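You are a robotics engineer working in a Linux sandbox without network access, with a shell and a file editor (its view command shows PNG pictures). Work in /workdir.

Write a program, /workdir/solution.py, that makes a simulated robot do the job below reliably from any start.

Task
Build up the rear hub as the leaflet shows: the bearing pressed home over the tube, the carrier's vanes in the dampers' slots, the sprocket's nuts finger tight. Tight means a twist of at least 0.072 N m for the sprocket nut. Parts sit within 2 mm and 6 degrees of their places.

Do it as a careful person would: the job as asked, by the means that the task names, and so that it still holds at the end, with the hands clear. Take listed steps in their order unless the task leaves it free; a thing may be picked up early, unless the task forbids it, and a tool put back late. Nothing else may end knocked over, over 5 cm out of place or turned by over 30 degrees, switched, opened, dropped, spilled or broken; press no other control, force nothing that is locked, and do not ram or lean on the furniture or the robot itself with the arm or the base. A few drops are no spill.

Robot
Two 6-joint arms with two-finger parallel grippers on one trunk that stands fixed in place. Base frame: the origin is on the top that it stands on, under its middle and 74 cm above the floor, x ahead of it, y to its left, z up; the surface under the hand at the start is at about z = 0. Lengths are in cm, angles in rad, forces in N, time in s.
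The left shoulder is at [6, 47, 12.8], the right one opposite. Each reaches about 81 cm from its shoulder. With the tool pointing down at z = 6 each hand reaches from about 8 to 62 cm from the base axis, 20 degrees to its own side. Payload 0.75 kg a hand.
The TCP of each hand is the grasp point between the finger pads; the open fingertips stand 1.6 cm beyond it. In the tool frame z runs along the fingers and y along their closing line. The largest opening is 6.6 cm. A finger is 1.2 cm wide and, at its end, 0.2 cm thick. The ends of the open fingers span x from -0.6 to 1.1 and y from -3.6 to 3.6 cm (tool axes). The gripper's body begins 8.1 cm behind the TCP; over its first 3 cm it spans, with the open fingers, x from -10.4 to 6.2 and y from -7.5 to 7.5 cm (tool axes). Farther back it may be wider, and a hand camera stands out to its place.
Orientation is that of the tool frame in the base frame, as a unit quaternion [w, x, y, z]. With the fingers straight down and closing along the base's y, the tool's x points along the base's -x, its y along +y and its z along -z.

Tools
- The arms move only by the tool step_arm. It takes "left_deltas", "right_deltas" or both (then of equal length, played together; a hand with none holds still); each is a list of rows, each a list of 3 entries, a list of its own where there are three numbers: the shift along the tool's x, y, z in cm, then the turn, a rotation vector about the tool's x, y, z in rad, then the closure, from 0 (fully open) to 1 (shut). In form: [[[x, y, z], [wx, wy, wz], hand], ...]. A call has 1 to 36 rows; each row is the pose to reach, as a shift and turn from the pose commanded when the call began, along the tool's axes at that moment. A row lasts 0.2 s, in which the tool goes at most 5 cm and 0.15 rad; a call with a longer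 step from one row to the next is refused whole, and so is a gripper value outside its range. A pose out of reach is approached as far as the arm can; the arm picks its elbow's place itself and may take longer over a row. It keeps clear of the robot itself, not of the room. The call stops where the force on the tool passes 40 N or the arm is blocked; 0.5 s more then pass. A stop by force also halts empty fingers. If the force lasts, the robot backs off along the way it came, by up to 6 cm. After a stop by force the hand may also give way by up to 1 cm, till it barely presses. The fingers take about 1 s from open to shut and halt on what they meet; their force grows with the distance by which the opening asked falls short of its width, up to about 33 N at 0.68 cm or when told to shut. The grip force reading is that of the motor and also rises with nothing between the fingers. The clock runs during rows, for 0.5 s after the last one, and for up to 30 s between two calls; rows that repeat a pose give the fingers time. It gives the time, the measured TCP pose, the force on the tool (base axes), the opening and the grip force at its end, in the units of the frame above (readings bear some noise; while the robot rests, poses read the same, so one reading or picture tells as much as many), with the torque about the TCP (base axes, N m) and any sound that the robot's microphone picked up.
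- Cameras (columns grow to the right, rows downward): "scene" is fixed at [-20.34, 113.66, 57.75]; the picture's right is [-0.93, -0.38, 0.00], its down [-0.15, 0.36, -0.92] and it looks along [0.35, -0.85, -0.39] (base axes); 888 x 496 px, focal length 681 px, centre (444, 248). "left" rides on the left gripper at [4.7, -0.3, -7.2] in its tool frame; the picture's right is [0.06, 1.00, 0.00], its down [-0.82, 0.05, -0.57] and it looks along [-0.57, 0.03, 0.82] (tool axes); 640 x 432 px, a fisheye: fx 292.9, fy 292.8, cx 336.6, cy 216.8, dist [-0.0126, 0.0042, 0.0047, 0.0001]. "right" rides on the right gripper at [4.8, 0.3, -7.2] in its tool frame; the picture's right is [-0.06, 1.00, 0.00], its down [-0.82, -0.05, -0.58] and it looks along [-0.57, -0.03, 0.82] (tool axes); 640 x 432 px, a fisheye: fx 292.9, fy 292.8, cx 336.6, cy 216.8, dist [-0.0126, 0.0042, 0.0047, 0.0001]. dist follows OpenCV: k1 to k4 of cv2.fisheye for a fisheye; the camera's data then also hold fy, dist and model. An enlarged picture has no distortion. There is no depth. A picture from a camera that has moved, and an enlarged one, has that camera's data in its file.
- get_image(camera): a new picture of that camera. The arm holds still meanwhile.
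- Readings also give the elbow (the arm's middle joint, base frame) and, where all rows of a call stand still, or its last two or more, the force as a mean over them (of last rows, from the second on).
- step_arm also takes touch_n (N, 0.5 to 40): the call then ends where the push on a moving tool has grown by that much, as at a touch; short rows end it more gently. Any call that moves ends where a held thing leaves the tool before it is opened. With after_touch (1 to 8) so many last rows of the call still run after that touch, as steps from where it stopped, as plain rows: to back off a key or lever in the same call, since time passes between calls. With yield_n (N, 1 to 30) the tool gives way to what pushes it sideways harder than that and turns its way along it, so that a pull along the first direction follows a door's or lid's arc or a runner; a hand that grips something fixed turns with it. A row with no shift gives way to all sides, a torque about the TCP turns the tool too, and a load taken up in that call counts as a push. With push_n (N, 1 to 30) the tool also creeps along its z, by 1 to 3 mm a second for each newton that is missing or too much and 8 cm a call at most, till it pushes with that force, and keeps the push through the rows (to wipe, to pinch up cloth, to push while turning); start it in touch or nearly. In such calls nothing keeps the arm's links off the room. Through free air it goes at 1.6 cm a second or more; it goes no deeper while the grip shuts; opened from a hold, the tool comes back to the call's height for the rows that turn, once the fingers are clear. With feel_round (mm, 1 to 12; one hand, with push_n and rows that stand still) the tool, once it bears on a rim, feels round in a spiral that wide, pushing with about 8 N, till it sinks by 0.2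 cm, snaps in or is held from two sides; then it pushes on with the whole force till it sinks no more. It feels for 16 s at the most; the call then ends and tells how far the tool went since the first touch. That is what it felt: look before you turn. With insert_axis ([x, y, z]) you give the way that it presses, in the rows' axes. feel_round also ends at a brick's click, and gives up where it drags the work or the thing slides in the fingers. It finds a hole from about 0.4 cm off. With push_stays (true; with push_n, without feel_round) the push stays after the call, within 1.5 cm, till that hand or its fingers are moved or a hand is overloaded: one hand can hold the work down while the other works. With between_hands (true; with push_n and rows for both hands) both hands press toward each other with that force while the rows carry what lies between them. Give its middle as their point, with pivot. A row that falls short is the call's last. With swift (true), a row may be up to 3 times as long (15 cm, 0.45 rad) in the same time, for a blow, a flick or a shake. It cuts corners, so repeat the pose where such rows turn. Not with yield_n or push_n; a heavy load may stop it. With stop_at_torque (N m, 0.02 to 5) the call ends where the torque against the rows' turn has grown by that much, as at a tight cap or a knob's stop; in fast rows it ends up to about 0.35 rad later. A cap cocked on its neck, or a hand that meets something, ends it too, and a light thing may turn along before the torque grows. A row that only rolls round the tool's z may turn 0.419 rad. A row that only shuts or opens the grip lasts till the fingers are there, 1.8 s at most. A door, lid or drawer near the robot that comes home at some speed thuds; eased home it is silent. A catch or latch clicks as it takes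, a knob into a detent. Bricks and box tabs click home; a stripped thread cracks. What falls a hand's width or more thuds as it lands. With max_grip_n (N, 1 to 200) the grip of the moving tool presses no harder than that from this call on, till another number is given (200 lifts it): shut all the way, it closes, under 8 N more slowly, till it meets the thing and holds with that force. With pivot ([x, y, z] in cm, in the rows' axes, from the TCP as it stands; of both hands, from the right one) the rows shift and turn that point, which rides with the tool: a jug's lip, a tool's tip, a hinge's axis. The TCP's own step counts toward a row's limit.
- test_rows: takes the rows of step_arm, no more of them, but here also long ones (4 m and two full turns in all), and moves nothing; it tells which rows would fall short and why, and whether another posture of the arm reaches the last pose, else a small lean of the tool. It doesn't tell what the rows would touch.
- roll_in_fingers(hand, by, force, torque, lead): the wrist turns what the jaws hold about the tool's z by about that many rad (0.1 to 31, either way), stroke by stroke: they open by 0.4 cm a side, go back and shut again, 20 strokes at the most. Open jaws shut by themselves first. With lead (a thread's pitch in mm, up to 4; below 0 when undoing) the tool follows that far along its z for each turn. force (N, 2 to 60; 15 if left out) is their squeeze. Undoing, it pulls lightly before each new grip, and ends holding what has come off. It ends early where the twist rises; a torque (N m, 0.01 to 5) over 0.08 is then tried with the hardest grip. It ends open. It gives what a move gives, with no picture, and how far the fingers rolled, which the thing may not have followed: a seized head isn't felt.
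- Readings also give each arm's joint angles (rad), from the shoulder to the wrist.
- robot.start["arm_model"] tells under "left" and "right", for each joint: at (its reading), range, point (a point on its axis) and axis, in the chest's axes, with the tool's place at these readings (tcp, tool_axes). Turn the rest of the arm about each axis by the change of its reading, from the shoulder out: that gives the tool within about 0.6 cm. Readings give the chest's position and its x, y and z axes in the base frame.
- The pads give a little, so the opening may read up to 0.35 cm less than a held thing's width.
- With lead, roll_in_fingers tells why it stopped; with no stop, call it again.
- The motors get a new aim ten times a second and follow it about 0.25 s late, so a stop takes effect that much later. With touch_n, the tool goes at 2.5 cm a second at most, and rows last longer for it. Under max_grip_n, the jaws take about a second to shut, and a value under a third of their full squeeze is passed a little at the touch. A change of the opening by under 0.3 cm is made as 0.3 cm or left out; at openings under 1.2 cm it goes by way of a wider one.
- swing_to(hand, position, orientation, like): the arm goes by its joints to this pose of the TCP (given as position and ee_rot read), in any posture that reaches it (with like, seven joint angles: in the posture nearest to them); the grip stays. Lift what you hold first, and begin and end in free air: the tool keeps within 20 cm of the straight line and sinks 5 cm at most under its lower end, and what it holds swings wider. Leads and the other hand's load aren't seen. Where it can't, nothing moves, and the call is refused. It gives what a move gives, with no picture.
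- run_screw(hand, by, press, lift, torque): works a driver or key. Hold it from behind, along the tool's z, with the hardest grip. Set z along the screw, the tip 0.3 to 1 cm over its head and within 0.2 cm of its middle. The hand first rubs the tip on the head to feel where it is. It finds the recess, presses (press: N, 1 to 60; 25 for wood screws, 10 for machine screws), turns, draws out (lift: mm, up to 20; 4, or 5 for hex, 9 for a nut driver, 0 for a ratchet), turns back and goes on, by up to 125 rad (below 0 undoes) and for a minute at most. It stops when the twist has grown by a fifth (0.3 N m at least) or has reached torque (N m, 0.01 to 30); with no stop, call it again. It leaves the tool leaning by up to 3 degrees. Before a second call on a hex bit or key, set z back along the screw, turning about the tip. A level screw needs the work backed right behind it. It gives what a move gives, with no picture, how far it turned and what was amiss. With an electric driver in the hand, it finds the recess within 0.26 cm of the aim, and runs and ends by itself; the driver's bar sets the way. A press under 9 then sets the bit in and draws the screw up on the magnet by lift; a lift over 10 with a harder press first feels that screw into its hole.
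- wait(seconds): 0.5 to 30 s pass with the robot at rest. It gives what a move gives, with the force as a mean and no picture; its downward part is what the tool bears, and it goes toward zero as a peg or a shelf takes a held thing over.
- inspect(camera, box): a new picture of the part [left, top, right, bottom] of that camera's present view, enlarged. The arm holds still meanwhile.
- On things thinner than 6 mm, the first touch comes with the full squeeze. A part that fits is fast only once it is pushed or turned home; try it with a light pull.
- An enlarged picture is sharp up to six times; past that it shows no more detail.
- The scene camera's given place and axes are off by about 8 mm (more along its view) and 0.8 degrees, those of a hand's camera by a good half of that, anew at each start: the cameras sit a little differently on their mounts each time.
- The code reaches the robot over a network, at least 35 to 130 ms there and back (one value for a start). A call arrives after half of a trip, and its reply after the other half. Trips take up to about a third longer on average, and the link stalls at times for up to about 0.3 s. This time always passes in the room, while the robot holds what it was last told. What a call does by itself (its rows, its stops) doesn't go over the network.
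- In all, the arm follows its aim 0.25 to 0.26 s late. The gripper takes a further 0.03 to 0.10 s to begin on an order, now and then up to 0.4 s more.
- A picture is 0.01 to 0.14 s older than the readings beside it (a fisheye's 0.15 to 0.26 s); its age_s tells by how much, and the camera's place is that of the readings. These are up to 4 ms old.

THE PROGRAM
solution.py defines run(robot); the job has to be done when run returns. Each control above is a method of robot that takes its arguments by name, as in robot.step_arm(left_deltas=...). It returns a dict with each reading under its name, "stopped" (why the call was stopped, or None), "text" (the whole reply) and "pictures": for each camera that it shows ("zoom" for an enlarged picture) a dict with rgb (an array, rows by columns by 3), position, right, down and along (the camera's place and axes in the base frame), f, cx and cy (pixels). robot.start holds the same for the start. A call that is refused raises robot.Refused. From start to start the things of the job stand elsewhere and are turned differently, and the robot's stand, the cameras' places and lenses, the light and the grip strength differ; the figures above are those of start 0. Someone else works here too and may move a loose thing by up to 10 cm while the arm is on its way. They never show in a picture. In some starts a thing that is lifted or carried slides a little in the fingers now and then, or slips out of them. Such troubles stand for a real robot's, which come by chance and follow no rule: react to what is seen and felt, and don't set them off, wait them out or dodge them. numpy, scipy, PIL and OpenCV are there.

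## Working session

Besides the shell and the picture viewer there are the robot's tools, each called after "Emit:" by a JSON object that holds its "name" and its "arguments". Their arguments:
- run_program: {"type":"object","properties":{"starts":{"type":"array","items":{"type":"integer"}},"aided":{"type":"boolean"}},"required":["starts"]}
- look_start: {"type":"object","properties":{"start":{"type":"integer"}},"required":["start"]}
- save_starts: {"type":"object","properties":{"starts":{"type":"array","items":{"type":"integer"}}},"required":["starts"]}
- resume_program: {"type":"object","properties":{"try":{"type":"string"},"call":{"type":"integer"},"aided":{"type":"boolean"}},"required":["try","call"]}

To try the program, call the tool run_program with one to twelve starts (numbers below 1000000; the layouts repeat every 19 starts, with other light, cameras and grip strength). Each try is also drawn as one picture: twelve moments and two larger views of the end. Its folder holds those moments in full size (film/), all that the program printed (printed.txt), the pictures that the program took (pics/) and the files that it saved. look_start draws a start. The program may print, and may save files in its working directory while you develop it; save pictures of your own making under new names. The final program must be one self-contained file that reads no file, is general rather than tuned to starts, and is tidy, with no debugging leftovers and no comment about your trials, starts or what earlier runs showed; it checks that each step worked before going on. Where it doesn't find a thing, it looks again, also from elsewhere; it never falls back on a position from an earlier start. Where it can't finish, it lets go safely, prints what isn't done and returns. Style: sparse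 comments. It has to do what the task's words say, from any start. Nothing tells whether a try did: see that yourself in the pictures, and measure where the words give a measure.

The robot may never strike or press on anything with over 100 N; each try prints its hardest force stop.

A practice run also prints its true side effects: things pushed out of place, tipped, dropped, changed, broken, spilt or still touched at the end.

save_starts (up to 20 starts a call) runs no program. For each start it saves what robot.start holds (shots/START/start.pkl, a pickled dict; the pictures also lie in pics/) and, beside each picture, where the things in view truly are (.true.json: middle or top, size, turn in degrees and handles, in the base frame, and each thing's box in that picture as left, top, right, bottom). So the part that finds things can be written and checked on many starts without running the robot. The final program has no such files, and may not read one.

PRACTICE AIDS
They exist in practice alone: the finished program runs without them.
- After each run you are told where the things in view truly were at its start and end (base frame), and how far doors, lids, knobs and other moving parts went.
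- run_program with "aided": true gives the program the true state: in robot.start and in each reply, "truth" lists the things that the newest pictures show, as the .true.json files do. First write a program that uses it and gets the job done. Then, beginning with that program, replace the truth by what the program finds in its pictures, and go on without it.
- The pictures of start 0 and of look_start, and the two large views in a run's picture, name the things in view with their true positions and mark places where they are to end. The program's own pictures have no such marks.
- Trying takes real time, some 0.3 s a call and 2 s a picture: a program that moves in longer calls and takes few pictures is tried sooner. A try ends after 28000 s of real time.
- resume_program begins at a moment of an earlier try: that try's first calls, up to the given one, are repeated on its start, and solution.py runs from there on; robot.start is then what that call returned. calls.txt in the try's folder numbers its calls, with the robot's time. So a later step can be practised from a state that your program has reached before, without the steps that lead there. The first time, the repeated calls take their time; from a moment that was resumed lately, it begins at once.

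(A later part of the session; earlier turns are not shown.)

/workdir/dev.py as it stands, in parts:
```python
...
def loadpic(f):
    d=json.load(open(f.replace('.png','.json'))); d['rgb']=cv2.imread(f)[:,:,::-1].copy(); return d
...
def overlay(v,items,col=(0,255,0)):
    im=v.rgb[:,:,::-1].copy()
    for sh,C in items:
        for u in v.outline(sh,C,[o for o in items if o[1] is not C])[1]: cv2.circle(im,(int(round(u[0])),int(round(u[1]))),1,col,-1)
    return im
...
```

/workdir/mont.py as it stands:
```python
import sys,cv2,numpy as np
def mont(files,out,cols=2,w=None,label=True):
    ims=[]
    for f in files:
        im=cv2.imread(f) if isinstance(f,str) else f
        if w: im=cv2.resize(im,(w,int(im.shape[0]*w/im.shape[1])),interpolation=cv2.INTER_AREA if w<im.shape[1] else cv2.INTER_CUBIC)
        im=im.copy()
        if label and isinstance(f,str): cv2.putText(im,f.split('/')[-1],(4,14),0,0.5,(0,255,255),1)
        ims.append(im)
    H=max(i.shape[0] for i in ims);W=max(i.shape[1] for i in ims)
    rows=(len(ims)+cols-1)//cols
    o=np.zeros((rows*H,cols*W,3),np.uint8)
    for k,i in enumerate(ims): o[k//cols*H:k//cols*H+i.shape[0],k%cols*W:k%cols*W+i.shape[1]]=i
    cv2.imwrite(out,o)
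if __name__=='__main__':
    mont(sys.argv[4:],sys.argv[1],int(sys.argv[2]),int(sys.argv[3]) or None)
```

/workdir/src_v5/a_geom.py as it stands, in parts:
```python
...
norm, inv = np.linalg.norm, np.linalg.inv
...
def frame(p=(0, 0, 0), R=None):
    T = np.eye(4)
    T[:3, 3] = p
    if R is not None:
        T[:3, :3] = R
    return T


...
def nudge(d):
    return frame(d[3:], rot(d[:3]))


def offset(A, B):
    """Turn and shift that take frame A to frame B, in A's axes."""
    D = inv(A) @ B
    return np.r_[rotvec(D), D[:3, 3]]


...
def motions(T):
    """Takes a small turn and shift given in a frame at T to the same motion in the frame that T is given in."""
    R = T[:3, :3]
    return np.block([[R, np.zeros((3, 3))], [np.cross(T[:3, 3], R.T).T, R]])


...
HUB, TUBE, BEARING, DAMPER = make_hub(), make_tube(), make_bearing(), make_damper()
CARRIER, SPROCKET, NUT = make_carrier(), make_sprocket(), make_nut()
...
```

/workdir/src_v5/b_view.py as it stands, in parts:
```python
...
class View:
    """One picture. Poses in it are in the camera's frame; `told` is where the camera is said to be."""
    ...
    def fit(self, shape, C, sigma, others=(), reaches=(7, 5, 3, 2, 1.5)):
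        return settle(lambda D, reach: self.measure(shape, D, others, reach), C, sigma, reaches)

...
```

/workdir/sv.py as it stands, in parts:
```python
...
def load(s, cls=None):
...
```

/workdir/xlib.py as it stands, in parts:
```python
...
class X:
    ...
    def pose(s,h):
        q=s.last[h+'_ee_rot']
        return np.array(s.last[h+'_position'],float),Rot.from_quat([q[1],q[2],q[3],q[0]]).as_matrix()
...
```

```bash
cd /workdir && cat sl.py dev.py devrobot.py xdev.py sm.sh | head -220; ls runs | tail -30; ls -la sl1.pkl sl2.pkl
```

```text
# collects the pictures of sight_load from replays
import sys
from rp import *
out=[]
old=Bench.sight_load
def new(self,arm):
    look=arm.look; got=[]
    def lk(*a,**k): v=look(*a,**k); got.append(v); return v
    arm.look=lk; prior=arm.held.copy(); sh=arm.load.shape
    if not hasattr(arm.grip,'first'): arm.grip.first=prior
    try: return old(self,arm)
    finally:
        del arm.look; v=got[0]; t=R.L[R.n][2].get('truth'); t=t['things'] if isinstance(t,dict) else t
        out.append(dict(run=RUN,n=R.n,shape=sh.name,prior=prior,first=arm.grip.first,after=arm.held.copy(),mount=arm.mount,hand=arm.hand,grip=arm.grip.pose,width=arm.width,png=R.files[R.k-1],f=v.f,centre=v.centre,vpose=v.pose,free=np.packbits(v.free),truth=t,
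          stack=[(x.shape.name,x.pose.copy()) for x in self.stack]))
Bench.sight_load=new
for RUN in sys.argv[2:]:
    R=Replay(RUN)
    try: run(R)
    except (StopIteration,IndexError) as e: print(RUN,e,flush=True)
    print(RUN,len(out),flush=True)
    all_round_grips.cache_clear(); upright_grips.cache_clear()
    pickle.dump(out,open(sys.argv[1],'wb'))
import os
os.environ.setdefault('OMP_NUM_THREADS','1'); os.environ.setdefault('OPENBLAS_NUM_THREADS','1')
import glob, json, pickle
for _f in sorted(glob.glob('/workdir/src/[a-y]_*.py')): exec(compile(open(_f).read(),_f,'exec'))
from mont import mont
np.set_printoptions(suppress=True,linewidth=170,precision=3)
def loadpic(f):
    d=json.load(open(f.replace('.png','.json'))); d['rgb']=cv2.imread(f)[:,:,::-1].copy(); return d
def loadlog(d):
    L=pickle.load(open(d+'/log.pkl','rb')); fs=sorted(f for f in glob.glob(d+'/pics/*.png') if not os.path.basename(f).startswith('000')); fs.sort(key=lambda f:int(os.path.basename(f).split('_')[0])); k=0; last={}; out=[]
    for n,kw,r in L:
        if 'left_position' in r: last=r
        if n in('inspect','get_image'): out.append((fs[k],kw,r,last)); k+=1
    return L,out
_vi=View.__init__
def _vi2(s,p): _vi(s,p); s.rgb=p["rgb"]
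if not os.environ.get("NORGB"): View.__init__=_vi2
def overlay(v,items,col=(0,255,0)):
    im=v.rgb[:,:,::-1].copy()
    for sh,C in items:
        for u in v.outline(sh,C,[o for o in items if o[1] is not C])[1]: cv2.circle(im,(int(round(u[0])),int(round(u[1]))),1,col,-1)
    return im
def tool_of(r,h):
    q=r[h+'_ee_rot']; return frame(r[h+'_position'],Rotation.from_quat([q[1],q[2],q[3],q[0]]).as_matrix())


# ---- dev only
import pickle as _pk, time as _tm
np.set_printoptions(suppress=True, linewidth=170, precision=3)
class Rec:
    def __init__(s, robot):
        s.r = robot; s.start = robot.start; s.Refused = robot.Refused; s.truth = {}; s.n = 0; s.npic = 0
        s.log = [('start', {}, s.strip(robot.start))]; s.see(robot.start); s.last_truth = robot.start.get('truth')
    def strip(s, r):
        o = {k: v for k, v in r.items() if k != 'pictures'}
        o['pictures'] = {c: {k: v for k, v in p.items() if k != 'rgb'} for c, p in r.get('pictures', {}).items()}
        return o
    def see(s, r):
        t = r.get('truth')
        if t: s.last_truth = t
    def things(s, name):
        t = s.last_truth; t = t['things'] if isinstance(t, dict) else t
        return [x for x in t if name in x['name']]
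    def __getattr__(s, name):
        def call(**kw):
            try: r = getattr(s.r, name)(**kw)
            except s.Refused as e: T_('!! HITCH refused', str(e)[:200]); raise
            s.n += 1; s.npic += len(r.get('pictures', {})); s.see(r)
            s.log.append((name, kw, s.strip(r))); return r
        return call
    def save(s): _pk.dump(s.log, open('log.pkl', 'wb'))
def true_pose(t): return upright(t['centre'][0], t['centre'][1], t['foot_top_z'][0], np.radians(t['yaw']))
def fmt(T): return '(%.2f %.2f %.2f | %.1f tilt %.1f)' % (*T[:3, 3], np.degrees(heading(T)), np.degrees(tilt(T)))
def fd(d): return '[%.2f %.2f %.2f deg | %.2f %.2f %.2f]' % (*np.degrees(d[:3]), *d[3:])


# ---- trace (dev only)
import traceback as _tb
NAME = {'tube': 'tube', 'bearing': 'bearing', 'damper': 'damper', 'carrier': 'carrier', 'sprocket': 'rear sprocket', 'nut': 'nut', 'hub': 'hub'}
_R = None; _F = None; _J = None
def T_(*a): print('%4d' % _R.n, *a, file=_F, flush=True)
def _true(shape, near):
    L = _R.things(NAME.get(shape.name.split()[-1], '?')) if _R.last_truth else []
    if not L: return 'unseen'
    t = min(L, key=lambda t: norm(np.array(t['centre']) - near[:3, 3]))
    d = np.array(t['centre'][:2]) - near[:2, 3]
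    return 'true d(%.1f %.1f) z%s yaw %.0f tilt %s' % (*d, t['foot_top_z'], np.degrees(wrap(np.radians(t['yaw']) - heading(near), 2 * PI / shape.fold)) if shape.fold else 0, t['tilt'])
def _wrap(cls, name, after=None, before=None):
    old = getattr(cls, name)
    def new(self, *a, **k):
        if before: before(self, *a, **k)
        r = old(self, *a, **k)
        if after: after(r, self, *a, **k)
        return r
    setattr(cls, name, new)
_init = Hitch.__init__
def _hitch(self, *a): _init(self, *a); T_('!! HITCH', str(a[0])[:170])
Hitch.__init__ = _hitch
_wrap(Bench, 'match', lambda m, b, v, t, *a: T_('   match', v.arm.side[0], t.shape.name, '%.2f n%d' % (m.score, m.samples), fd(offset(t.pose, v.pose @ m.pose)), _true(t.shape, v.pose @ m.pose @ frame(t.shape.middle))))
_fit = View.fit; _scores = []
def _fit2(self, *a, **k): m = _fit(self, *a, **k); _scores.append(m.score); del _scores[:-60]; return m
View.fit = _fit2
_wrap(Bench, 'sight_load', lambda r, b, arm: T_('   held %.2f/%.2f slid %.2f' % (_scores[0], max(_scores[1:]), r), fd(offset(inv(arm.grip.pose), arm.held)), 'w %.2f' % arm.width, _true(arm.load.shape, arm.hand @ arm.held @ frame(arm.load.shape.middle))), lambda *a: _scores.clear())
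_wrap(Bench, 'grasp', lambda r, b, t, arm, g, p: T_('   grasped w %.2f push %.1f' % (arm.width, arm.push), fd(offset(inv(g.pose), arm.held))), lambda b, t, arm, g, p: T_(' GRASP', t.shape.name, arm.side, fmt(t.pose), 'span %.0f cost %.1f q5 %.1f w %.2f/%.1f tilt %.0f' % (arm.span(t.pose), g.cost, arm.links.joints(p @ g.pose)[5], g.width, g.opening, np.degrees(tilt(p @ g.pose)))))
_wrap(Arm, 'lower', lambda r, arm, z, *a, **k: T_('   lower', 'left %.2f push %.1f' % (arm.height - z, arm.push)))
_wrap(Arm, 'bear', lambda r, arm, f, n: T_('   bear', f, 'z %.2f' % arm.height, _R.log[-1][2][arm.side + '_contact_force'], arm.sounds, (arm.stopped or '')[:90]))
_wrap(Arm, 'roll', lambda r, arm, a, p, **k: ('stop_at_torque' in k or 0 < a < 0.2) and T_('   roll %.2f q5 %.2f z %.2f Mz %.2f w %.2f' % (a, arm.q[5], arm.height, arm.twist, arm.width), _R.log[-1][2][arm.side + '_contact_force'], (arm.stopped or '')[29:62]))
_wrap(Arm, 'feel_round', lambda r, arm: T_('   feel z %.2f' % arm.height, (arm.stopped or '')[29:110]))
_wrap(Bench, 'set_down', None, lambda b, arm, lane=None: T_(' SET DOWN', arm.load.shape.name))
_wrap(Table, 'identify', lambda r, b, sh, views, c, spread, *a: T_('   identify', sh.name, len(views), c.round(1), '%.1f -> %.2f' % (spread, r[0]), r[1] is not None and (fmt(r[1]), _true(sh, r[1] @ frame(sh.middle)))))
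_wrap(Table, 'note_find', lambda r, b, t, p: T_('   FIND', t.shape.name, 'askew' * t.askew, 'fitted' * t.fitted, fmt(t.pose)))
_wrap(Bench, 'let_go', None, lambda b, arm, rest: T_('   let go', fmt(arm.hand @ arm.held), 'hand tilt %.0f' % np.degrees(tilt(arm.hand))))
_wrap(Bench, 'look_for', None, lambda b, ts: T_(' LOOK FOR', ts[0].shape.name))
_wrap(Table, 'take_stock', lambda r, b, views: T_('   stock', len(views), 'missing', [t.shape.name for t in b.things if not t.known]))
_wrap(Job, 'hub_lane', lambda r, b: T_('   lane', r[0], [t.shape.name for t in r[1]]))
_wrap(Job, 'survey', lambda r, b: T_('   found', ' '.join('%s(%.0f,%.0f)' % (t.shape.name[:3], *t.xy) for t in b.things if t.known), [np.degrees(a.zero).round(1).tolist() for a in b.arms]))
def _state(b): return _pk.dumps({k: v for k, v in b.__dict__.items() if k in ('leaflet', 'doubted')} | dict(arms=[{k: v for k, v in a.__dict__.items() if k not in ('robot', 'lens', 'links', 'load', 'grip', 'finger_matches')} for a in b.arms], things=[dict(t.__dict__, shape=t.shape.name) for t in b.things], doubted=[]))
_states = {}
def _step(b, step, *a):
    global _J
    _J = b; _states[len(_states)] = (_R.n, _state(b)); _pk.dump(_states, open('states.pkl', 'wb')); T_('STEP', len(_states) - 1, step.__name__, [getattr(x, 'name', x) for x in a], 't %.0f' % _R.log[-1][2].get('clock', 0))
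_wrap(Job, 'attempt', None, _step)
_wrap(Job, 'press_peak', None, lambda b, t: T_(' PRESS PEAK', t.shape.name, fmt(t.pose)))
_wrap(Job, 'carrier_play', lambda r, b: T_('   PLAY', fd(r)))
_wrap(Arm, 'drag', lambda r, arm, g: T_('   dragged', fd(offset(arm.hand, g))), lambda arm, g: T_('   drag', fd(offset(arm.hand, g))))
_run = run
def run(robot):
    global _R, _F
    _R = Rec(robot); _F = open('trace.txt', 'w')
    try: _run(_R)
    except Exception: print(_tb.format_exc()[-900:])
    finally:
        _R.save(); print('calls', _R.n, 'hitches', sum('HITCH' in l for l in open('trace.txt')))
#!/bin/bash
# sm.sh RUNNO: hitches per start
for d in runs/$1_start*; do echo "== ${d#runs/} $(grep -c . $d/calls.txt) calls; $(grep -i 'not done' $d/printed.txt | cut -c1-200)"; grep -E "HITCH|FIND|PLAY" $d/trace.txt | sed 's/!! HITCH//; s/; the commanded.*//; s/(the readings.*//; s/  */ /g' | cut -c1-110 | head -${2:-25}; done
031_start229
031_start230
031_start232
031_start233
032_start230
033_start230
034_start228
034_start231
034_start234
034_start238
034_start239
034_start240
034_start241
034_start242
034_start243
034_start244
034_start245
034_start246
035_start229
035_start231
035_start233
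035_start235
035_start236
035_start237
035_start238
035_start239
035_start240
035_start242
035_start243
035_start246
-rw-r--r-- 1 agent agent  9269718 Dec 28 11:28 sl1.pkl
-rw-r--r-- 1 agent agent 10039914 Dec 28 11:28 sl2.pkl
```

```bash
cd /workdir && cat > sl3.py <<'EOF'
from dev import *
D=pickle.load(open('sl1.pkl','rb'))+pickle.load(open('sl2.pkl','rb'))
SH={s.name:s for s in (TUBE,BEARING,DAMPER,CARRIER,SPROCKET,NUT)}
def fd(d): return '[%5.1f %5.1f %5.1f | %5.2f %5.2f %5.2f]' % (*np.degrees(d[:3]), *d[3:])
def view(e):
    p=loadpic(e['png']); v=View(p); v.pose=e['vpose']; v.free=np.unpackbits(e['free'])[:v.free.size].reshape(v.free.shape); return v
def fits(e,v):
    shape=SH[e['shape']]; C=inv(e['mount'])@e['prior']; to=motions(inv(e['prior']))
    firm,slid=(to@np.diag(s) for s in ((0.006,0.01,0.008,0.06,0.03,0.06),(0.01,0.12,0.012,0.4,0.04,0.4)))
    m=v.fit(shape,C,firm,reaches=(5,3,2,1.5))
    starts=[inv(e['mount'])@nudge((0,p,0,x,0,z))@e['prior'] for p in np.arange(-3,4)*0.17 for x in (-0.7,-0.3,0,0.3,0.7) for z in (0,-0.4)]
    return m,sorted((v.fit(shape,S,slid,reaches=(12,8,5,3,2,1.5)) for S in starts),key=lambda m:-m.score)
def rel(e,pose,ref='first'):
    # motion in hand axes about the hand's origin
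    return offset(frame(),e['mount']@pose@inv(e[ref]))
if __name__=='__main__':
    import sys
    for i,e in enumerate(D):
        if e['shape']!=sys.argv[1]: continue
        v=view(e); m,o=fits(e,v)
        print(i,e['run'][-3:],e['n'],'w%.2f'%e['width'],'firm %.2f n%d'%(m.score,m.samples),fd(rel(e,m.pose)),'slid %.2f n%d'%(o[0].score,o[0].samples),fd(rel(e,o[0].pose)),'<<' if o[0].score>m.score+.07 else '')
EOF
time python3 sl3.py damper
```

```text
6 229 226 w2.96 firm 0.55 n83 [  0.2   0.5  -1.0 |  0.07  0.02  0.06] slid 0.56 n83 [  0.3   0.5  -1.1 |  0.07  0.02  0.06] 
7 229 236 w2.96 firm 0.56 n82 [  0.3   0.4  -1.3 |  0.07  0.02  0.06] slid 0.57 n81 [  1.1   0.0  -0.7 |  0.06  0.04  0.09] 
8 229 254 w2.99 firm 0.48 n111 [ -0.1  -0.1  -0.5 |  0.01 -0.02  0.05] slid 0.62 n112 [ -1.1  -2.8  -0.4 |  0.06 -0.04  0.00] <<
9 229 259 w2.99 firm 0.66 n112 [ -1.5  -2.7  -0.6 |  0.07 -0.04 -0.01] slid 0.68 n111 [ -1.8  -2.6  -0.6 |  0.07 -0.04 -0.01] 
10 229 282 w2.96 firm 0.50 n112 [  0.2   0.0   1.2 |  0.03  0.05 -0.08] slid 0.55 n112 [  0.5   0.3   1.7 |  0.04  0.08 -0.13] 
11 229 287 w2.96 firm 0.48 n112 [  0.2   0.3   1.5 |  0.03  0.04 -0.09] slid 0.51 n112 [  0.5  -0.9   1.3 |  0.07  0.05 -0.12] 
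12 229 310 w2.99 firm 0.50 n112 [  0.2  -0.2   0.5 |  0.04  0.03 -0.05] slid 0.53 n112 [  0.5  -0.4   0.9 |  0.07  0.04 -0.08] 
13 229 317 w2.99 firm 0.50 n112 [  0.3  -0.3   0.7 |  0.04  0.04 -0.05] slid 0.53 n112 [  0.8  -0.7   0.9 |  0.04  0.04 -0.04] 
28 231 121 w2.95 firm 0.51 n81 [  0.2  -0.1  -1.7 |  0.04  0.02  0.01] slid 0.55 n84 [  0.7  -3.0  -0.5 |  0.48 -0.07 -0.53] 
33 231 226 w2.95 firm 0.49 n81 [  0.2   0.3  -0.9 |  0.07  0.02  0.02] slid 0.52 n81 [  0.2  -1.5   0.4 |  0.03  0.05  0.06] 
34 231 232 w2.95 firm 0.50 n81 [  0.2   0.5  -0.9 |  0.06  0.03  0.05] slid 0.55 n80 [  0.0  -2.0   0.5 |  0.01  0.07  0.08] 
35 231 251 w2.95 firm 0.44 n113 [  0.1  -0.4  -1.7 |  0.03 -0.02 -0.04] slid 0.59 n113 [  0.8  -1.6  -0.1 | -0.02  0.13  0.12] <<
36 231 256 w2.95 firm 0.57 n115 [  1.0  -1.6  -0.1 | -0.02  0.13  0.13] slid 0.58 n116 [  1.2  -1.7  -0.1 | -0.02  0.14  0.14] 
37 231 275 w2.95 firm 0.43 n116 [  0.0  -1.2  -0.8 |  0.03 -0.03 -0.10] slid 0.51 n115 [ -0.6   0.0  -2.7 | -0.05 -0.10 -0.08] <<
38 231 281 w2.95 firm 0.48 n115 [ -0.8   0.3  -3.1 | -0.02 -0.11 -0.13] slid 0.50 n114 [ -1.4   0.7  -3.2 | -0.01 -0.11 -0.16] 
39 231 301 w2.95 firm 0.49 n83 [  0.1  -0.9  -1.5 |  0.02  0.03 -0.06] slid 0.54 n83 [  1.2  -4.0   0.3 |  0.46 -0.06 -0.59] 
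40 231 306 w2.95 firm 0.51 n83 [  0.1  -1.2  -1.7 |  0.02  0.04 -0.07] slid 0.52 n84 [  1.0  -4.0   0.1 |  0.46 -0.06 -0.59] 
53 233 126 w2.99 firm 0.47 n113 [ -0.0   0.3  -0.6 |  0.08 -0.03 -0.07] slid 0.57 n111 [ -0.3  -3.4   0.4 |  0.23  0.00 -0.22] <<
59 233 280 w2.99 firm 0.44 n112 [  0.3  -0.5  -1.2 |  0.02 -0.02  0.08] slid 0.51 n111 [ -0.9  -2.2  -1.2 |  0.06 -0.04  0.04] 
60 233 287 w2.99 firm 0.50 n112 [  0.6   0.4  -1.6 | -0.01 -0.02  0.11] slid 0.56 n112 [ -0.4  -3.5  -0.8 |  0.13 -0.01 -0.03] 
61 233 292 w2.99 firm 0.48 n112 [  0.5   0.5  -1.7 |  0.00 -0.02  0.10] slid 0.54 n112 [ -0.2  -2.3  -1.1 |  0.09 -0.03  0.00] 
62 233 310 w2.98 firm 0.49 n82 [  0.1  -0.8  -1.5 |  0.04  0.04 -0.03] slid 0.55 n82 [  0.4  -2.1  -0.7 |  0.01  0.06 -0.01] 
63 233 318 w2.98 firm 0.45 n82 [  0.1  -0.4  -2.0 |  0.05  0.03 -0.05] slid 0.53 n82 [  0.3  -2.1  -0.9 |  0.01  0.07 -0.01] <<
64 233 327 w2.98 firm 0.55 n81 [  0.3  -2.0  -0.9 |  0.02  0.06 -0.01] slid 0.55 n81 [  0.2  -2.0  -0.9 |  0.02  0.06 -0.02] 
65 233 361 w3.07 firm 0.33 n100 [  0.4   0.2  -0.7 |  0.12 -0.06 -0.20] slid 0.57 n100 [  1.1   0.3  -0.4 |  0.33  0.02 -0.58] <<
66 233 384 w2.98 firm 0.59 n85 [  0.3  -0.0   1.0 |  0.13 -0.02  0.02] slid 0.60 n86 [  0.9   0.2   0.9 |  0.13 -0.03  0.02] 
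67 233 390 w2.98 firm 0.60 n85 [  0.6   0.1   1.0 |  0.13 -0.02  0.02] slid 0.61 n87 [  0.9   0.2   1.0 |  0.13 -0.02  0.03] 
68 233 411 w2.99 firm 0.45 n82 [  0.2  -0.4  -0.7 |  0.04  0.03 -0.02] slid 0.55 n83 [  0.2  -1.9   0.1 |  0.01  0.06  0.02] <<
69 233 421 w2.99 firm 0.54 n83 [  0.3  -2.0   0.2 |  0.01  0.06  0.02] slid 0.54 n83 [  0.5  -2.2   0.5 |  0.00  0.06  0.03] 
70 233 453 w2.99 firm 0.47 n112 [  0.1  -0.4   0.6 | -0.00  0.02 -0.10] slid 0.54 n112 [  0.5  -2.4   0.3 |  0.07  0.02 -0.18] <<
71 233 463 w2.99 firm 0.52 n112 [  0.7  -1.9  -0.0 |  0.05  0.04 -0.13] slid 0.53 n113 [  1.1  -0.3   0.7 | -0.08  0.07  0.03] 
72 233 472 w2.99 firm 0.56 n112 [  0.8  -1.7   0.1 |  0.05  0.04 -0.13] slid 0.56 n112 [  0.8  -1.7   0.1 |  0.05  0.04 -0.14] 
92 235 195 w2.98 firm 0.51 n106 [ -0.0  -0.1   1.3 |  0.05  0.04 -0.06] slid 0.56 n106 [  0.0   0.4   1.8 |  0.06  0.07 -0.10] 
93 235 201 w2.98 firm 0.54 n109 [ -0.2   0.3   1.9 |  0.06  0.07 -0.11] slid 0.56 n94 [  0.4  -2.0   1.2 |  0.15  0.01 -0.17] 
94 235 206 w2.98 firm 0.49 n112 [ -0.4   0.7   2.2 |  0.05  0.07 -0.09] slid 0.56 n91 [  0.2  -3.1   0.9 |  0.20 -0.00 -0.23] <<
95 235 215 w2.98 firm 0.53 n93 [  0.3  -2.7   1.0 |  0.16 -0.00 -0.18] slid 0.56 n105 [  0.3  -0.8   2.1 |  0.10  0.06 -0.14] 
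96 235 233 w2.98 firm 0.49 n107 [  0.2   0.3   1.0 |  0.09  0.01 -0.07] slid 0.54 n109 [ -0.3  -1.9  -0.2 |  0.21 -0.00 -0.22] 
97 235 238 w2.98 firm 0.49 n104 [  0.3   0.2   1.3 |  0.11  0.01 -0.09] slid 0.52 n103 [  0.6   0.4   2.2 |  0.15  0.06 -0.18] 
98 235 264 w2.98 firm 0.59 n87 [  0.3  -0.0   0.3 |  0.09 -0.03  0.01] slid 0.59 n87 [  0.4   0.0   0.3 |  0.09 -0.03  0.01] 
99 235 274 w2.98 firm 0.57 n87 [  0.6   0.1   0.3 |  0.08 -0.02  0.03] slid 0.57 n87 [  0.9  -0.0   0.3 |  0.08 -0.02  0.03] 
100 235 297 w2.98 firm 0.46 n117 [ -0.4  -0.2   0.3 |  0.00 -0.04  0.05] slid 0.49 n121 [ -0.4  -1.0   0.8 |  0.02 -0.02  0.04] 
101 235 305 w2.98 firm 0.45 n120 [ -0.4   0.0   0.3 |  0.01 -0.03  0.03] slid 0.47 n120 [  0.1   0.8   0.2 |  0.03 -0.03 -0.04] 
120 236 197 w2.97 firm 0.43 n119 [  0.0   0.3  -1.1 |  0.05 -0.03 -0.06] slid 0.48 n117 [  0.4  -2.0   0.9 |  0.15 -0.01 -0.16] 
121 236 207 w2.97 firm 0.47 n117 [ -0.1   0.2  -1.3 |  0.06 -0.04 -0.08] slid 0.50 n113 [ -0.8  -2.7  -0.3 |  0.17 -0.05 -0.20] 
122 236 229 w2.97 firm 0.53 n111 [ -0.0   1.4   1.0 | -0.05  0.07  0.06] slid 0.56 n96 [  0.3  -1.7   2.0 |  0.16  0.02 -0.20] 
123 236 236 w2.97 firm 0.46 n110 [ -0.2   2.6   1.7 | -0.05  0.08  0.03] slid 0.57 n93 [  0.4  -2.2   2.0 |  0.17  0.03 -0.21] <<
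124 236 245 w2.97 firm 0.49 n91 [  0.6  -1.9   2.4 |  0.14  0.04 -0.17] slid 0.57 n89 [  1.0  -2.0   2.2 |  0.16  0.03 -0.19] <<
125 236 263 w2.97 firm 0.63 n90 [  0.3   0.4   1.2 |  0.09 -0.02 -0.00] slid 0.65 n89 [  0.5   0.4   1.3 |  0.08 -0.02  0.00] 
126 236 268 w2.97 firm 0.62 n89 [  0.5   0.4   1.5 |  0.08 -0.01  0.01] slid 0.63 n89 [  0.6   0.4   1.5 |  0.08 -0.01  0.02] 
127 236 291 w3.04 firm 0.51 n102 [ -0.3  -0.0   0.4 |  0.09 -0.00  0.02] slid 0.52 n101 [ -0.8  -1.4  -0.9 |  0.13 -0.04 -0.04] 
128 236 297 w3.04 firm 0.45 n102 [ -0.4  -0.1  -0.1 |  0.14 -0.04 -0.04] slid 0.52 n101 [ -0.9  -1.5  -0.8 |  0.13 -0.04 -0.03] 
129 236 303 w3.04 firm 0.49 n103 [ -0.5   0.1   0.0 |  0.14 -0.04 -0.06] slid 0.54 n101 [ -0.9  -1.5  -0.8 |  0.13 -0.04 -0.03] 
146 237 168 w2.95 firm 0.42 n111 [ -0.0  -0.8   1.0 |  0.03  0.03 -0.00] slid 0.54 n110 [ -0.4  -3.4  -0.5 |  0.13  0.00 -0.09] <<
147 237 173 w2.95 firm 0.52 n110 [ -0.6  -3.3  -0.5 |  0.13 -0.01 -0.08] slid 0.52 n110 [ -0.7  -3.3  -0.5 |  0.13 -0.01 -0.08] 
148 237 195 w2.95 firm 0.62 n83 [  0.1  -0.0   0.4 |  0.04 -0.02 -0.02] slid 0.63 n83 [  0.4   0.0   0.4 |  0.04 -0.02 -0.01] 
149 237 204 w2.95 firm 0.63 n83 [  0.2  -0.1   0.4 |  0.04 -0.02 -0.02] slid 0.63 n83 [  0.3  -0.0   0.5 |  0.04 -0.02 -0.01] 
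150 237 225 w2.95 firm 0.46 n112 [ -0.0   0.6  -0.9 |  0.01 -0.04 -0.09] slid 0.52 n112 [ -0.0  -2.5  -0.2 |  0.14 -0.00 -0.22] 
151 237 235 w2.95 firm 0.46 n112 [  0.1   0.6  -1.2 |  0.03 -0.04 -0.13] slid 0.52 n111 [ -0.7  -3.7  -0.2 |  0.19 -0.00 -0.27] 
152 237 261 w2.95 firm 0.30 n86 [  0.2  -1.4   1.1 |  0.07 -0.01  0.11] slid 0.60 n84 [  0.2   0.6   0.1 |  0.21 -0.04  0.21] <<
153 237 268 w2.95 firm 0.60 n84 [  0.5   1.3   0.7 |  0.20 -0.02  0.23] slid 0.62 n85 [  0.8   1.4   0.8 |  0.20 -0.02  0.24] 
154 237 273 w2.95 firm 0.57 n84 [  0.7   1.4   0.9 |  0.20 -0.02  0.24] slid 0.58 n84 [  0.9   1.3   0.9 |  0.20 -0.02  0.24] 
169 238 106 w2.97 firm 0.57 n88 [  0.1   0.7   1.0 |  0.05 -0.02  0.02] slid 0.59 n88 [  0.2   0.8   1.2 |  0.05 -0.02  0.04] 
174 238 214 w2.97 firm 0.51 n84 [  0.1   0.0  -0.6 |  0.07  0.03 -0.06] slid 0.58 n80 [ -0.3  -1.2   0.3 |  0.03  0.06 -0.01] <<
175 238 221 w2.97 firm 0.47 n84 [ -0.3  -0.2  -0.7 |  0.07  0.03 -0.05] slid 0.56 n84 [  0.7  -2.5   0.7 |  0.53  0.01 -0.54] <<
176 238 230 w2.97 firm 0.59 n84 [  1.0  -2.6   0.7 |  0.54  0.00 -0.56] slid 0.60 n84 [  1.1  -2.7   0.8 |  0.56  0.00 -0.58] 
177 238 263 w3.06 firm 0.33 n112 [  0.2   0.0  -1.9 |  0.05  0.04 -0.18] slid 0.43 n112 [  1.0   6.8  -2.3 |  0.28  0.00 -0.43] <<
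178 238 283 w2.97 firm 0.57 n88 [  0.1   0.5   1.3 |  0.05 -0.02  0.04] slid 0.58 n88 [  0.2   0.5   1.4 |  0.05 -0.02  0.06] 
179 238 293 w2.97 firm 0.57 n88 [  0.3   0.5   1.4 |  0.04 -0.01  0.06] slid 0.58 n88 [  0.5   0.5   1.3 |  0.04 -0.01  0.06] 
180 238 311 w2.97 firm 0.49 n112 [  0.1  -0.7   1.3 |  0.08  0.03 -0.05] slid 0.51 n112 [  0.2  -1.0   1.5 |  0.08  0.03 -0.06] 
181 238 316 w2.97 firm 0.50 n112 [  0.3  -1.2   1.5 |  0.10  0.03 -0.09] slid 0.54 n107 [  0.5  -1.9   1.5 |  0.11  0.05 -0.09] 
182 238 323 w2.97 firm 0.48 n112 [  0.1  -0.8   1.5 |  0.09  0.03 -0.08] slid 0.54 n105 [  0.9  -2.0   1.4 |  0.13  0.03 -0.11] 
183 238 343 w2.97 firm 0.53 n82 [  0.1   0.2  -0.8 |  0.04  0.02 -0.01] slid 0.55 n82 [  1.1  -0.4  -0.2 |  0.04  0.03  0.01] 
184 238 350 w2.97 firm 0.53 n83 [  0.2   0.1  -1.0 |  0.05  0.02 -0.02] slid 0.54 n83 [  0.9  -0.6  -0.3 |  0.04  0.03  0.00] 
185 238 369 w2.97 firm 0.44 n116 [ -0.1   0.3  -0.6 |  0.01 -0.04 -0.05] slid 0.51 n112 [ -0.3  -3.3   0.2 |  0.10  0.00 -0.12] 
186 238 376 w2.97 firm 0.40 n116 [ -0.0   0.3  -0.7 |  0.02 -0.03 -0.10] slid 0.47 n114 [ -0.7  -4.6   0.2 |  0.18 -0.04 -0.23] <<
187 238 382 w2.97 firm 0.45 n113 [ -0.5  -4.0   0.1 |  0.15 -0.03 -0.19] slid 0.49 n114 [ -0.7  -4.7   0.4 |  0.17 -0.02 -0.19] 
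188 238 388 w2.97 firm 0.43 n113 [ -0.4  -3.7   0.1 |  0.13 -0.02 -0.16] slid 0.49 n120 [  0.8  -3.7   0.7 |  0.15  0.01 -0.19] 
189 238 422 w3.06 firm 0.50 n113 [ -0.3   0.0   0.9 |  0.13 -0.03 -0.17] slid 0.55 n113 [ -0.1   0.1   1.2 |  0.17 -0.03 -0.24] 
190 238 442 w2.97 firm 0.41 n116 [ -0.0   0.1  -1.0 |  0.06 -0.04 -0.02] slid 0.51 n113 [ -0.4  -4.0  -0.0 |  0.22 -0.03 -0.17] <<
191 238 451 w2.97 firm 0.47 n113 [ -0.4  -4.0  -0.0 |  0.21 -0.03 -0.16] slid 0.48 n114 [ -0.3  -4.1   0.0 |  0.22 -0.02 -0.16] 
210 239 204 w2.98 firm 0.49 n112 [  0.2   0.2  -1.0 |  0.03 -0.02  0.00] slid 0.56 n112 [ -1.0  -3.2  -0.9 |  0.10 -0.04 -0.06] 
211 239 211 w2.98 firm 0.49 n112 [  0.2  -0.6  -1.3 |  0.02 -0.04  0.01] slid 0.58 n112 [ -1.1  -3.0  -1.0 |  0.11 -0.05 -0.07] <<
212 239 215 w2.98 firm 0.55 n112 [ -1.3  -3.1  -1.0 |  0.11 -0.05 -0.07] slid 0.58 n112 [ -0.4   0.4  -2.2 |  0.08 -0.07 -0.10] 
213 239 235 w2.96 firm 0.53 n80 [  0.1  -0.3  -0.7 |  0.07  0.02 -0.02] slid 0.54 n80 [  0.2  -0.4  -0.7 |  0.07  0.02 -0.02] 
214 239 243 w2.96 firm 0.55 n80 [  0.2  -0.2  -0.8 |  0.07  0.02 -0.02] slid 0.56 n80 [  0.6  -0.6  -0.1 |  0.06  0.05  0.04] 
215 239 264 w2.96 firm 0.67 n84 [ -0.0   0.2   1.9 |  0.10 -0.01 -0.02] slid 0.67 n84 [ -0.1   0.1   2.0 |  0.10 -0.01 -0.02] 
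216 239 274 w2.96 firm 0.63 n85 [ -0.1   0.3   2.1 |  0.10 -0.01 -0.00] slid 0.67 n90 [  1.2  -2.1   2.5 |  0.28 -0.03 -0.25] 
217 239 296 w2.98 firm 0.56 n113 [ -0.1  -0.4   0.4 | -0.01  0.04  0.05] slid 0.60 n113 [  0.3  -0.4   1.4 | -0.01  0.08  0.03] 
218 239 301 w2.98 firm 0.54 n113 [  0.0  -0.4   1.4 | -0.02  0.08  0.03] slid 0.59 n105 [  0.6  -2.2   0.8 |  0.05  0.03 -0.00] 
219 239 306 w2.98 firm 0.58 n112 [  0.3  -0.4   1.6 | -0.01  0.09  0.02] slid 0.60 n102 [  0.8  -2.6   0.8 |  0.05  0.03 -0.00] 
237 240 175 w2.99 firm 0.51 n83 [  0.0   0.2  -0.7 |  0.03  0.02  0.02] slid 0.52 n83 [ -0.1   0.2  -0.8 |  0.03  0.03  0.03] 
240 240 239 w2.99 firm 0.50 n82 [  0.2   0.4  -1.0 |  0.06  0.00  0.01] slid 0.52 n82 [  0.5   0.0  -0.6 |  0.05  0.02  0.06] 
241 240 249 w2.99 firm 0.52 n82 [  0.2   0.4  -1.1 |  0.06  0.01  0.03] slid 0.53 n84 [  0.7  -0.1  -0.4 |  0.04  0.03  0.08] 
242 240 271 w2.99 firm 0.52 n114 [ -0.2   0.0  -1.2 |  0.10 -0.04 -0.07] slid 0.55 n113 [ -0.3  -1.1  -0.9 |  0.16 -0.04 -0.13] 
243 240 277 w2.99 firm 0.53 n114 [ -0.3   0.2  -1.6 |  0.12 -0.05 -0.10] slid 0.57 n109 [ -0.6  -2.3  -0.7 |  0.20 -0.05 -0.19] 
244 240 296 w2.99 firm 0.53 n90 [  0.1  -1.0   1.4 |  0.07  0.04 -0.05] slid 0.56 n90 [  0.0  -2.0   1.4 |  0.15  0.01 -0.15] 
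245 240 301 w2.99 firm 0.53 n90 [  0.1  -1.3   1.8 |  0.10  0.05 -0.09] slid 0.54 n90 [  0.2  -1.7   1.6 |  0.15  0.01 -0.15] 
246 240 306 w2.99 firm 0.55 n90 [  0.1  -1.3   2.0 |  0.10  0.06 -0.09] slid 0.55 n90 [  0.1  -1.3   1.9 |  0.10  0.06 -0.09] 
247 240 325 w2.99 firm 0.61 n84 [ -0.2   0.3   0.6 |  0.07 -0.03 -0.02] slid 0.62 n84 [ -0.5   0.3   0.6 |  0.07 -0.03 -0.03] 
248 240 332 w2.99 firm 0.59 n85 [ -0.2   0.3   0.7 |  0.07 -0.03 -0.02] slid 0.60 n84 [ -0.5   0.2   0.7 |  0.07 -0.03 -0.04] 
266 242 186 w2.97 firm 0.48 n111 [ -0.1  -0.2  -1.1 |  0.08 -0.02 -0.06] slid 0.52 n110 [ -0.0  -1.4   0.1 |  0.03  0.10  0.09] 
267 242 194 w2.97 firm 0.46 n111 [ -0.3  -0.2  -1.5 |  0.10 -0.03 -0.09] slid 0.49 n110 [ -1.4  -1.0  -1.4 |  0.06 -0.02 -0.02] 
268 242 213 w2.97 firm 0.52 n104 [ -0.2  -1.0   1.1 |  0.07 -0.00 -0.08] slid 0.60 n90 [  0.0  -4.4   1.1 |  0.14 -0.03 -0.13] <<
269 242 223 w2.97 firm 0.54 n90 [  0.2  -3.7   1.6 |  0.14  0.01 -0.16] slid 0.59 n93 [  0.2  -2.5   2.1 |  0.13  0.02 -0.17] 
270 242 242 w2.97 firm 0.50 n82 [  0.2   0.1  -0.5 |  0.12  0.01 -0.04] slid 0.53 n83 [  0.7  -0.1  -0.1 |  0.11  0.04 -0.01] 
271 242 248 w2.97 firm 0.56 n83 [  0.2  -0.2  -0.5 |  0.13  0.02 -0.06] slid 0.58 n78 [ -0.3   0.0   0.9 |  0.05  0.11  0.20] 
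272 242 274 w2.97 firm 0.43 n85 [ -0.4  -0.8   1.2 | -0.04 -0.04 -0.08] slid 0.58 n83 [ -0.4   0.4   1.5 | -0.01 -0.02 -0.14] <<
273 242 283 w2.97 firm 0.58 n84 [ -0.4   0.4   1.6 | -0.01 -0.02 -0.14] slid 0.59 n84 [ -0.5   0.4   1.6 | -0.01 -0.02 -0.14] 
295 243 190 w2.95 firm 0.56 n83 [  0.2   0.3  -1.3 |  0.06  0.02  0.00] slid 0.58 n83 [  0.7   0.2  -1.4 |  0.07  0.03 -0.01] 
296 243 200 w2.95 firm 0.55 n83 [  0.4   0.3  -1.5 |  0.07  0.03 -0.01] slid 0.58 n83 [  1.0  -0.0  -1.1 |  0.06  0.04  0.03] 
297 243 219 w2.97 firm 0.50 n106 [  0.0  -1.1  -0.7 |  0.04  0.01 -0.04] slid 0.54 n106 [ -0.5  -1.3  -1.2 |  0.05 -0.03 -0.08] 
298 243 225 w2.97 firm 0.58 n107 [ -0.1  -1.3  -1.1 |  0.05 -0.03 -0.07] slid 0.58 n107 [ -0.4  -1.1  -1.4 |  0.06 -0.03 -0.09] 
299 243 245 w2.95 firm 0.55 n83 [ -0.0  -0.2   2.1 |  0.09 -0.02  0.01] slid 0.59 n83 [ -0.6  -0.3   2.3 |  0.09 -0.02  0.00] 
300 243 254 w2.95 firm 0.60 n83 [ -0.2  -0.2   2.4 |  0.09 -0.02  0.01] slid 0.60 n83 [ -0.3  -0.2   2.4 |  0.09 -0.02  0.01] 
301 243 273 w2.95 firm 0.45 n82 [ -0.1   1.8  -0.6 |  0.22  0.05 -0.06] slid 0.54 n84 [  0.5   0.5  -0.1 |  0.71 -0.04 -0.68] <<
302 243 283 w2.95 firm 0.54 n84 [  0.7   0.6  -0.1 |  0.71 -0.04 -0.69] slid 0.55 n84 [  1.0   0.7  -0.1 |  0.71 -0.04 -0.68] 
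303 243 316 w2.97 firm 0.50 n94 [ -0.2  -0.1  -1.1 |  0.06 -0.03 -0.18] slid 0.56 n94 [ -0.6   0.9  -1.4 |  0.08 -0.04 -0.24] 
304 243 335 w2.98 firm 0.42 n113 [  0.1   0.2  -0.1 |  0.04 -0.02 -0.10] slid 0.49 n109 [ -0.6  -0.8  -0.4 |  0.06 -0.07 -0.15] <<
305 243 341 w2.98 firm 0.49 n109 [ -0.7  -0.9  -0.6 |  0.06 -0.08 -0.16] slid 0.51 n108 [ -0.8  -0.9  -0.7 |  0.08 -0.08 -0.18] 
325 246 232 w2.97 firm 0.54 n78 [ -0.0  -0.5   0.6 |  0.09  0.04 -0.03] slid 0.57 n78 [  0.0  -1.2   0.8 |  0.08  0.04 -0.04] 
326 246 238 w2.97 firm 0.62 n78 [  0.1  -1.3   0.9 |  0.08  0.05 -0.03] slid 0.63 n78 [  0.3  -1.6   1.2 |  0.08  0.05 -0.03] 
327 246 247 w2.97 firm 0.60 n77 [  0.1  -1.9   1.2 |  0.06  0.06 -0.02] slid 0.61 n77 [  0.3  -2.2   1.5 |  0.06  0.06 -0.02] 
328 246 266 w2.97 firm 0.45 n118 [ -0.0  -0.3  -1.8 |  0.07 -0.04 -0.09] slid 0.51 n118 [  0.7  -2.6  -0.1 |  0.23 -0.06 -0.29] 
329 246 272 w2.97 firm 0.48 n118 [ -0.3  -0.7  -2.5 |  0.10 -0.05 -0.13] slid 0.50 n116 [ -0.6  -0.8  -2.6 |  0.10 -0.06 -0.14] 
330 246 279 w2.97 firm 0.49 n116 [ -0.4  -0.8  -2.5 |  0.10 -0.06 -0.14] slid 0.49 n116 [ -0.5  -0.8  -2.5 |  0.10 -0.06 -0.14] 
331 246 299 w2.97 firm 0.50 n89 [ -0.2   3.0   0.7 |  0.23 -0.03 -0.05] slid 0.54 n88 [  0.7   3.7   1.1 |  0.24 -0.04 -0.07] 
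332 246 307 w2.97 firm 0.50 n90 [ -0.1   3.2   1.1 |  0.24 -0.02 -0.10] slid 0.50 n88 [  0.5   3.3   1.2 |  0.25 -0.04 -0.09] 
333 246 313 w2.97 firm 0.52 n89 [  0.2   3.2   1.2 |  0.24 -0.03 -0.08] slid 0.53 n89 [  1.0   3.4   1.3 |  0.24 -0.05 -0.07] 
334 246 339 w2.97 firm 0.39 n118 [ -0.2  -0.3  -1.7 |  0.05 -0.05  0.02] slid 0.50 n118 [  0.2  -2.1   0.1 |  0.16 -0.02 -0.07] <<
335 246 346 w2.97 firm 0.47 n119 [  0.0  -1.4   0.1 |  0.15 -0.02 -0.14] slid 0.47 n119 [ -0.0  -1.2   0.1 |  0.15 -0.02 -0.16] 
336 246 350 w2.97 firm 0.44 n119 [ -0.1  -1.3  -0.0 |  0.15 -0.02 -0.15] slid 0.45 n118 [  1.1  -0.1  -0.3 |  0.12 -0.01 -0.14] 
real	1m3.215s
user	1m1.942s
sys	0m0.295s
```

```bash
cd /workdir && cat > sl4.py <<'EOF'
from sl3 import *
import sys
ims=[]
for i in map(int,sys.argv[1:]):
    e=D[i]; v=view(e); m,o=fits(e,v)
    g=lambda im:(255*(im/255.)**0.5).astype(np.uint8)
    raw=g(v.rgb[:,:,::-1].copy()); v.rgb=g(v.rgb)
    a=overlay(v,[(SH[e['shape']],m.pose)]); b=overlay(v,[(SH[e['shape']],o[0].pose)],(0,0,255))
    ims.append(np.hstack([raw,a,b]))
cv2.imwrite('tmp/o.png',np.vstack(ims))
EOF
python3 sl4.py 175 186
```

```text
(no output)
```

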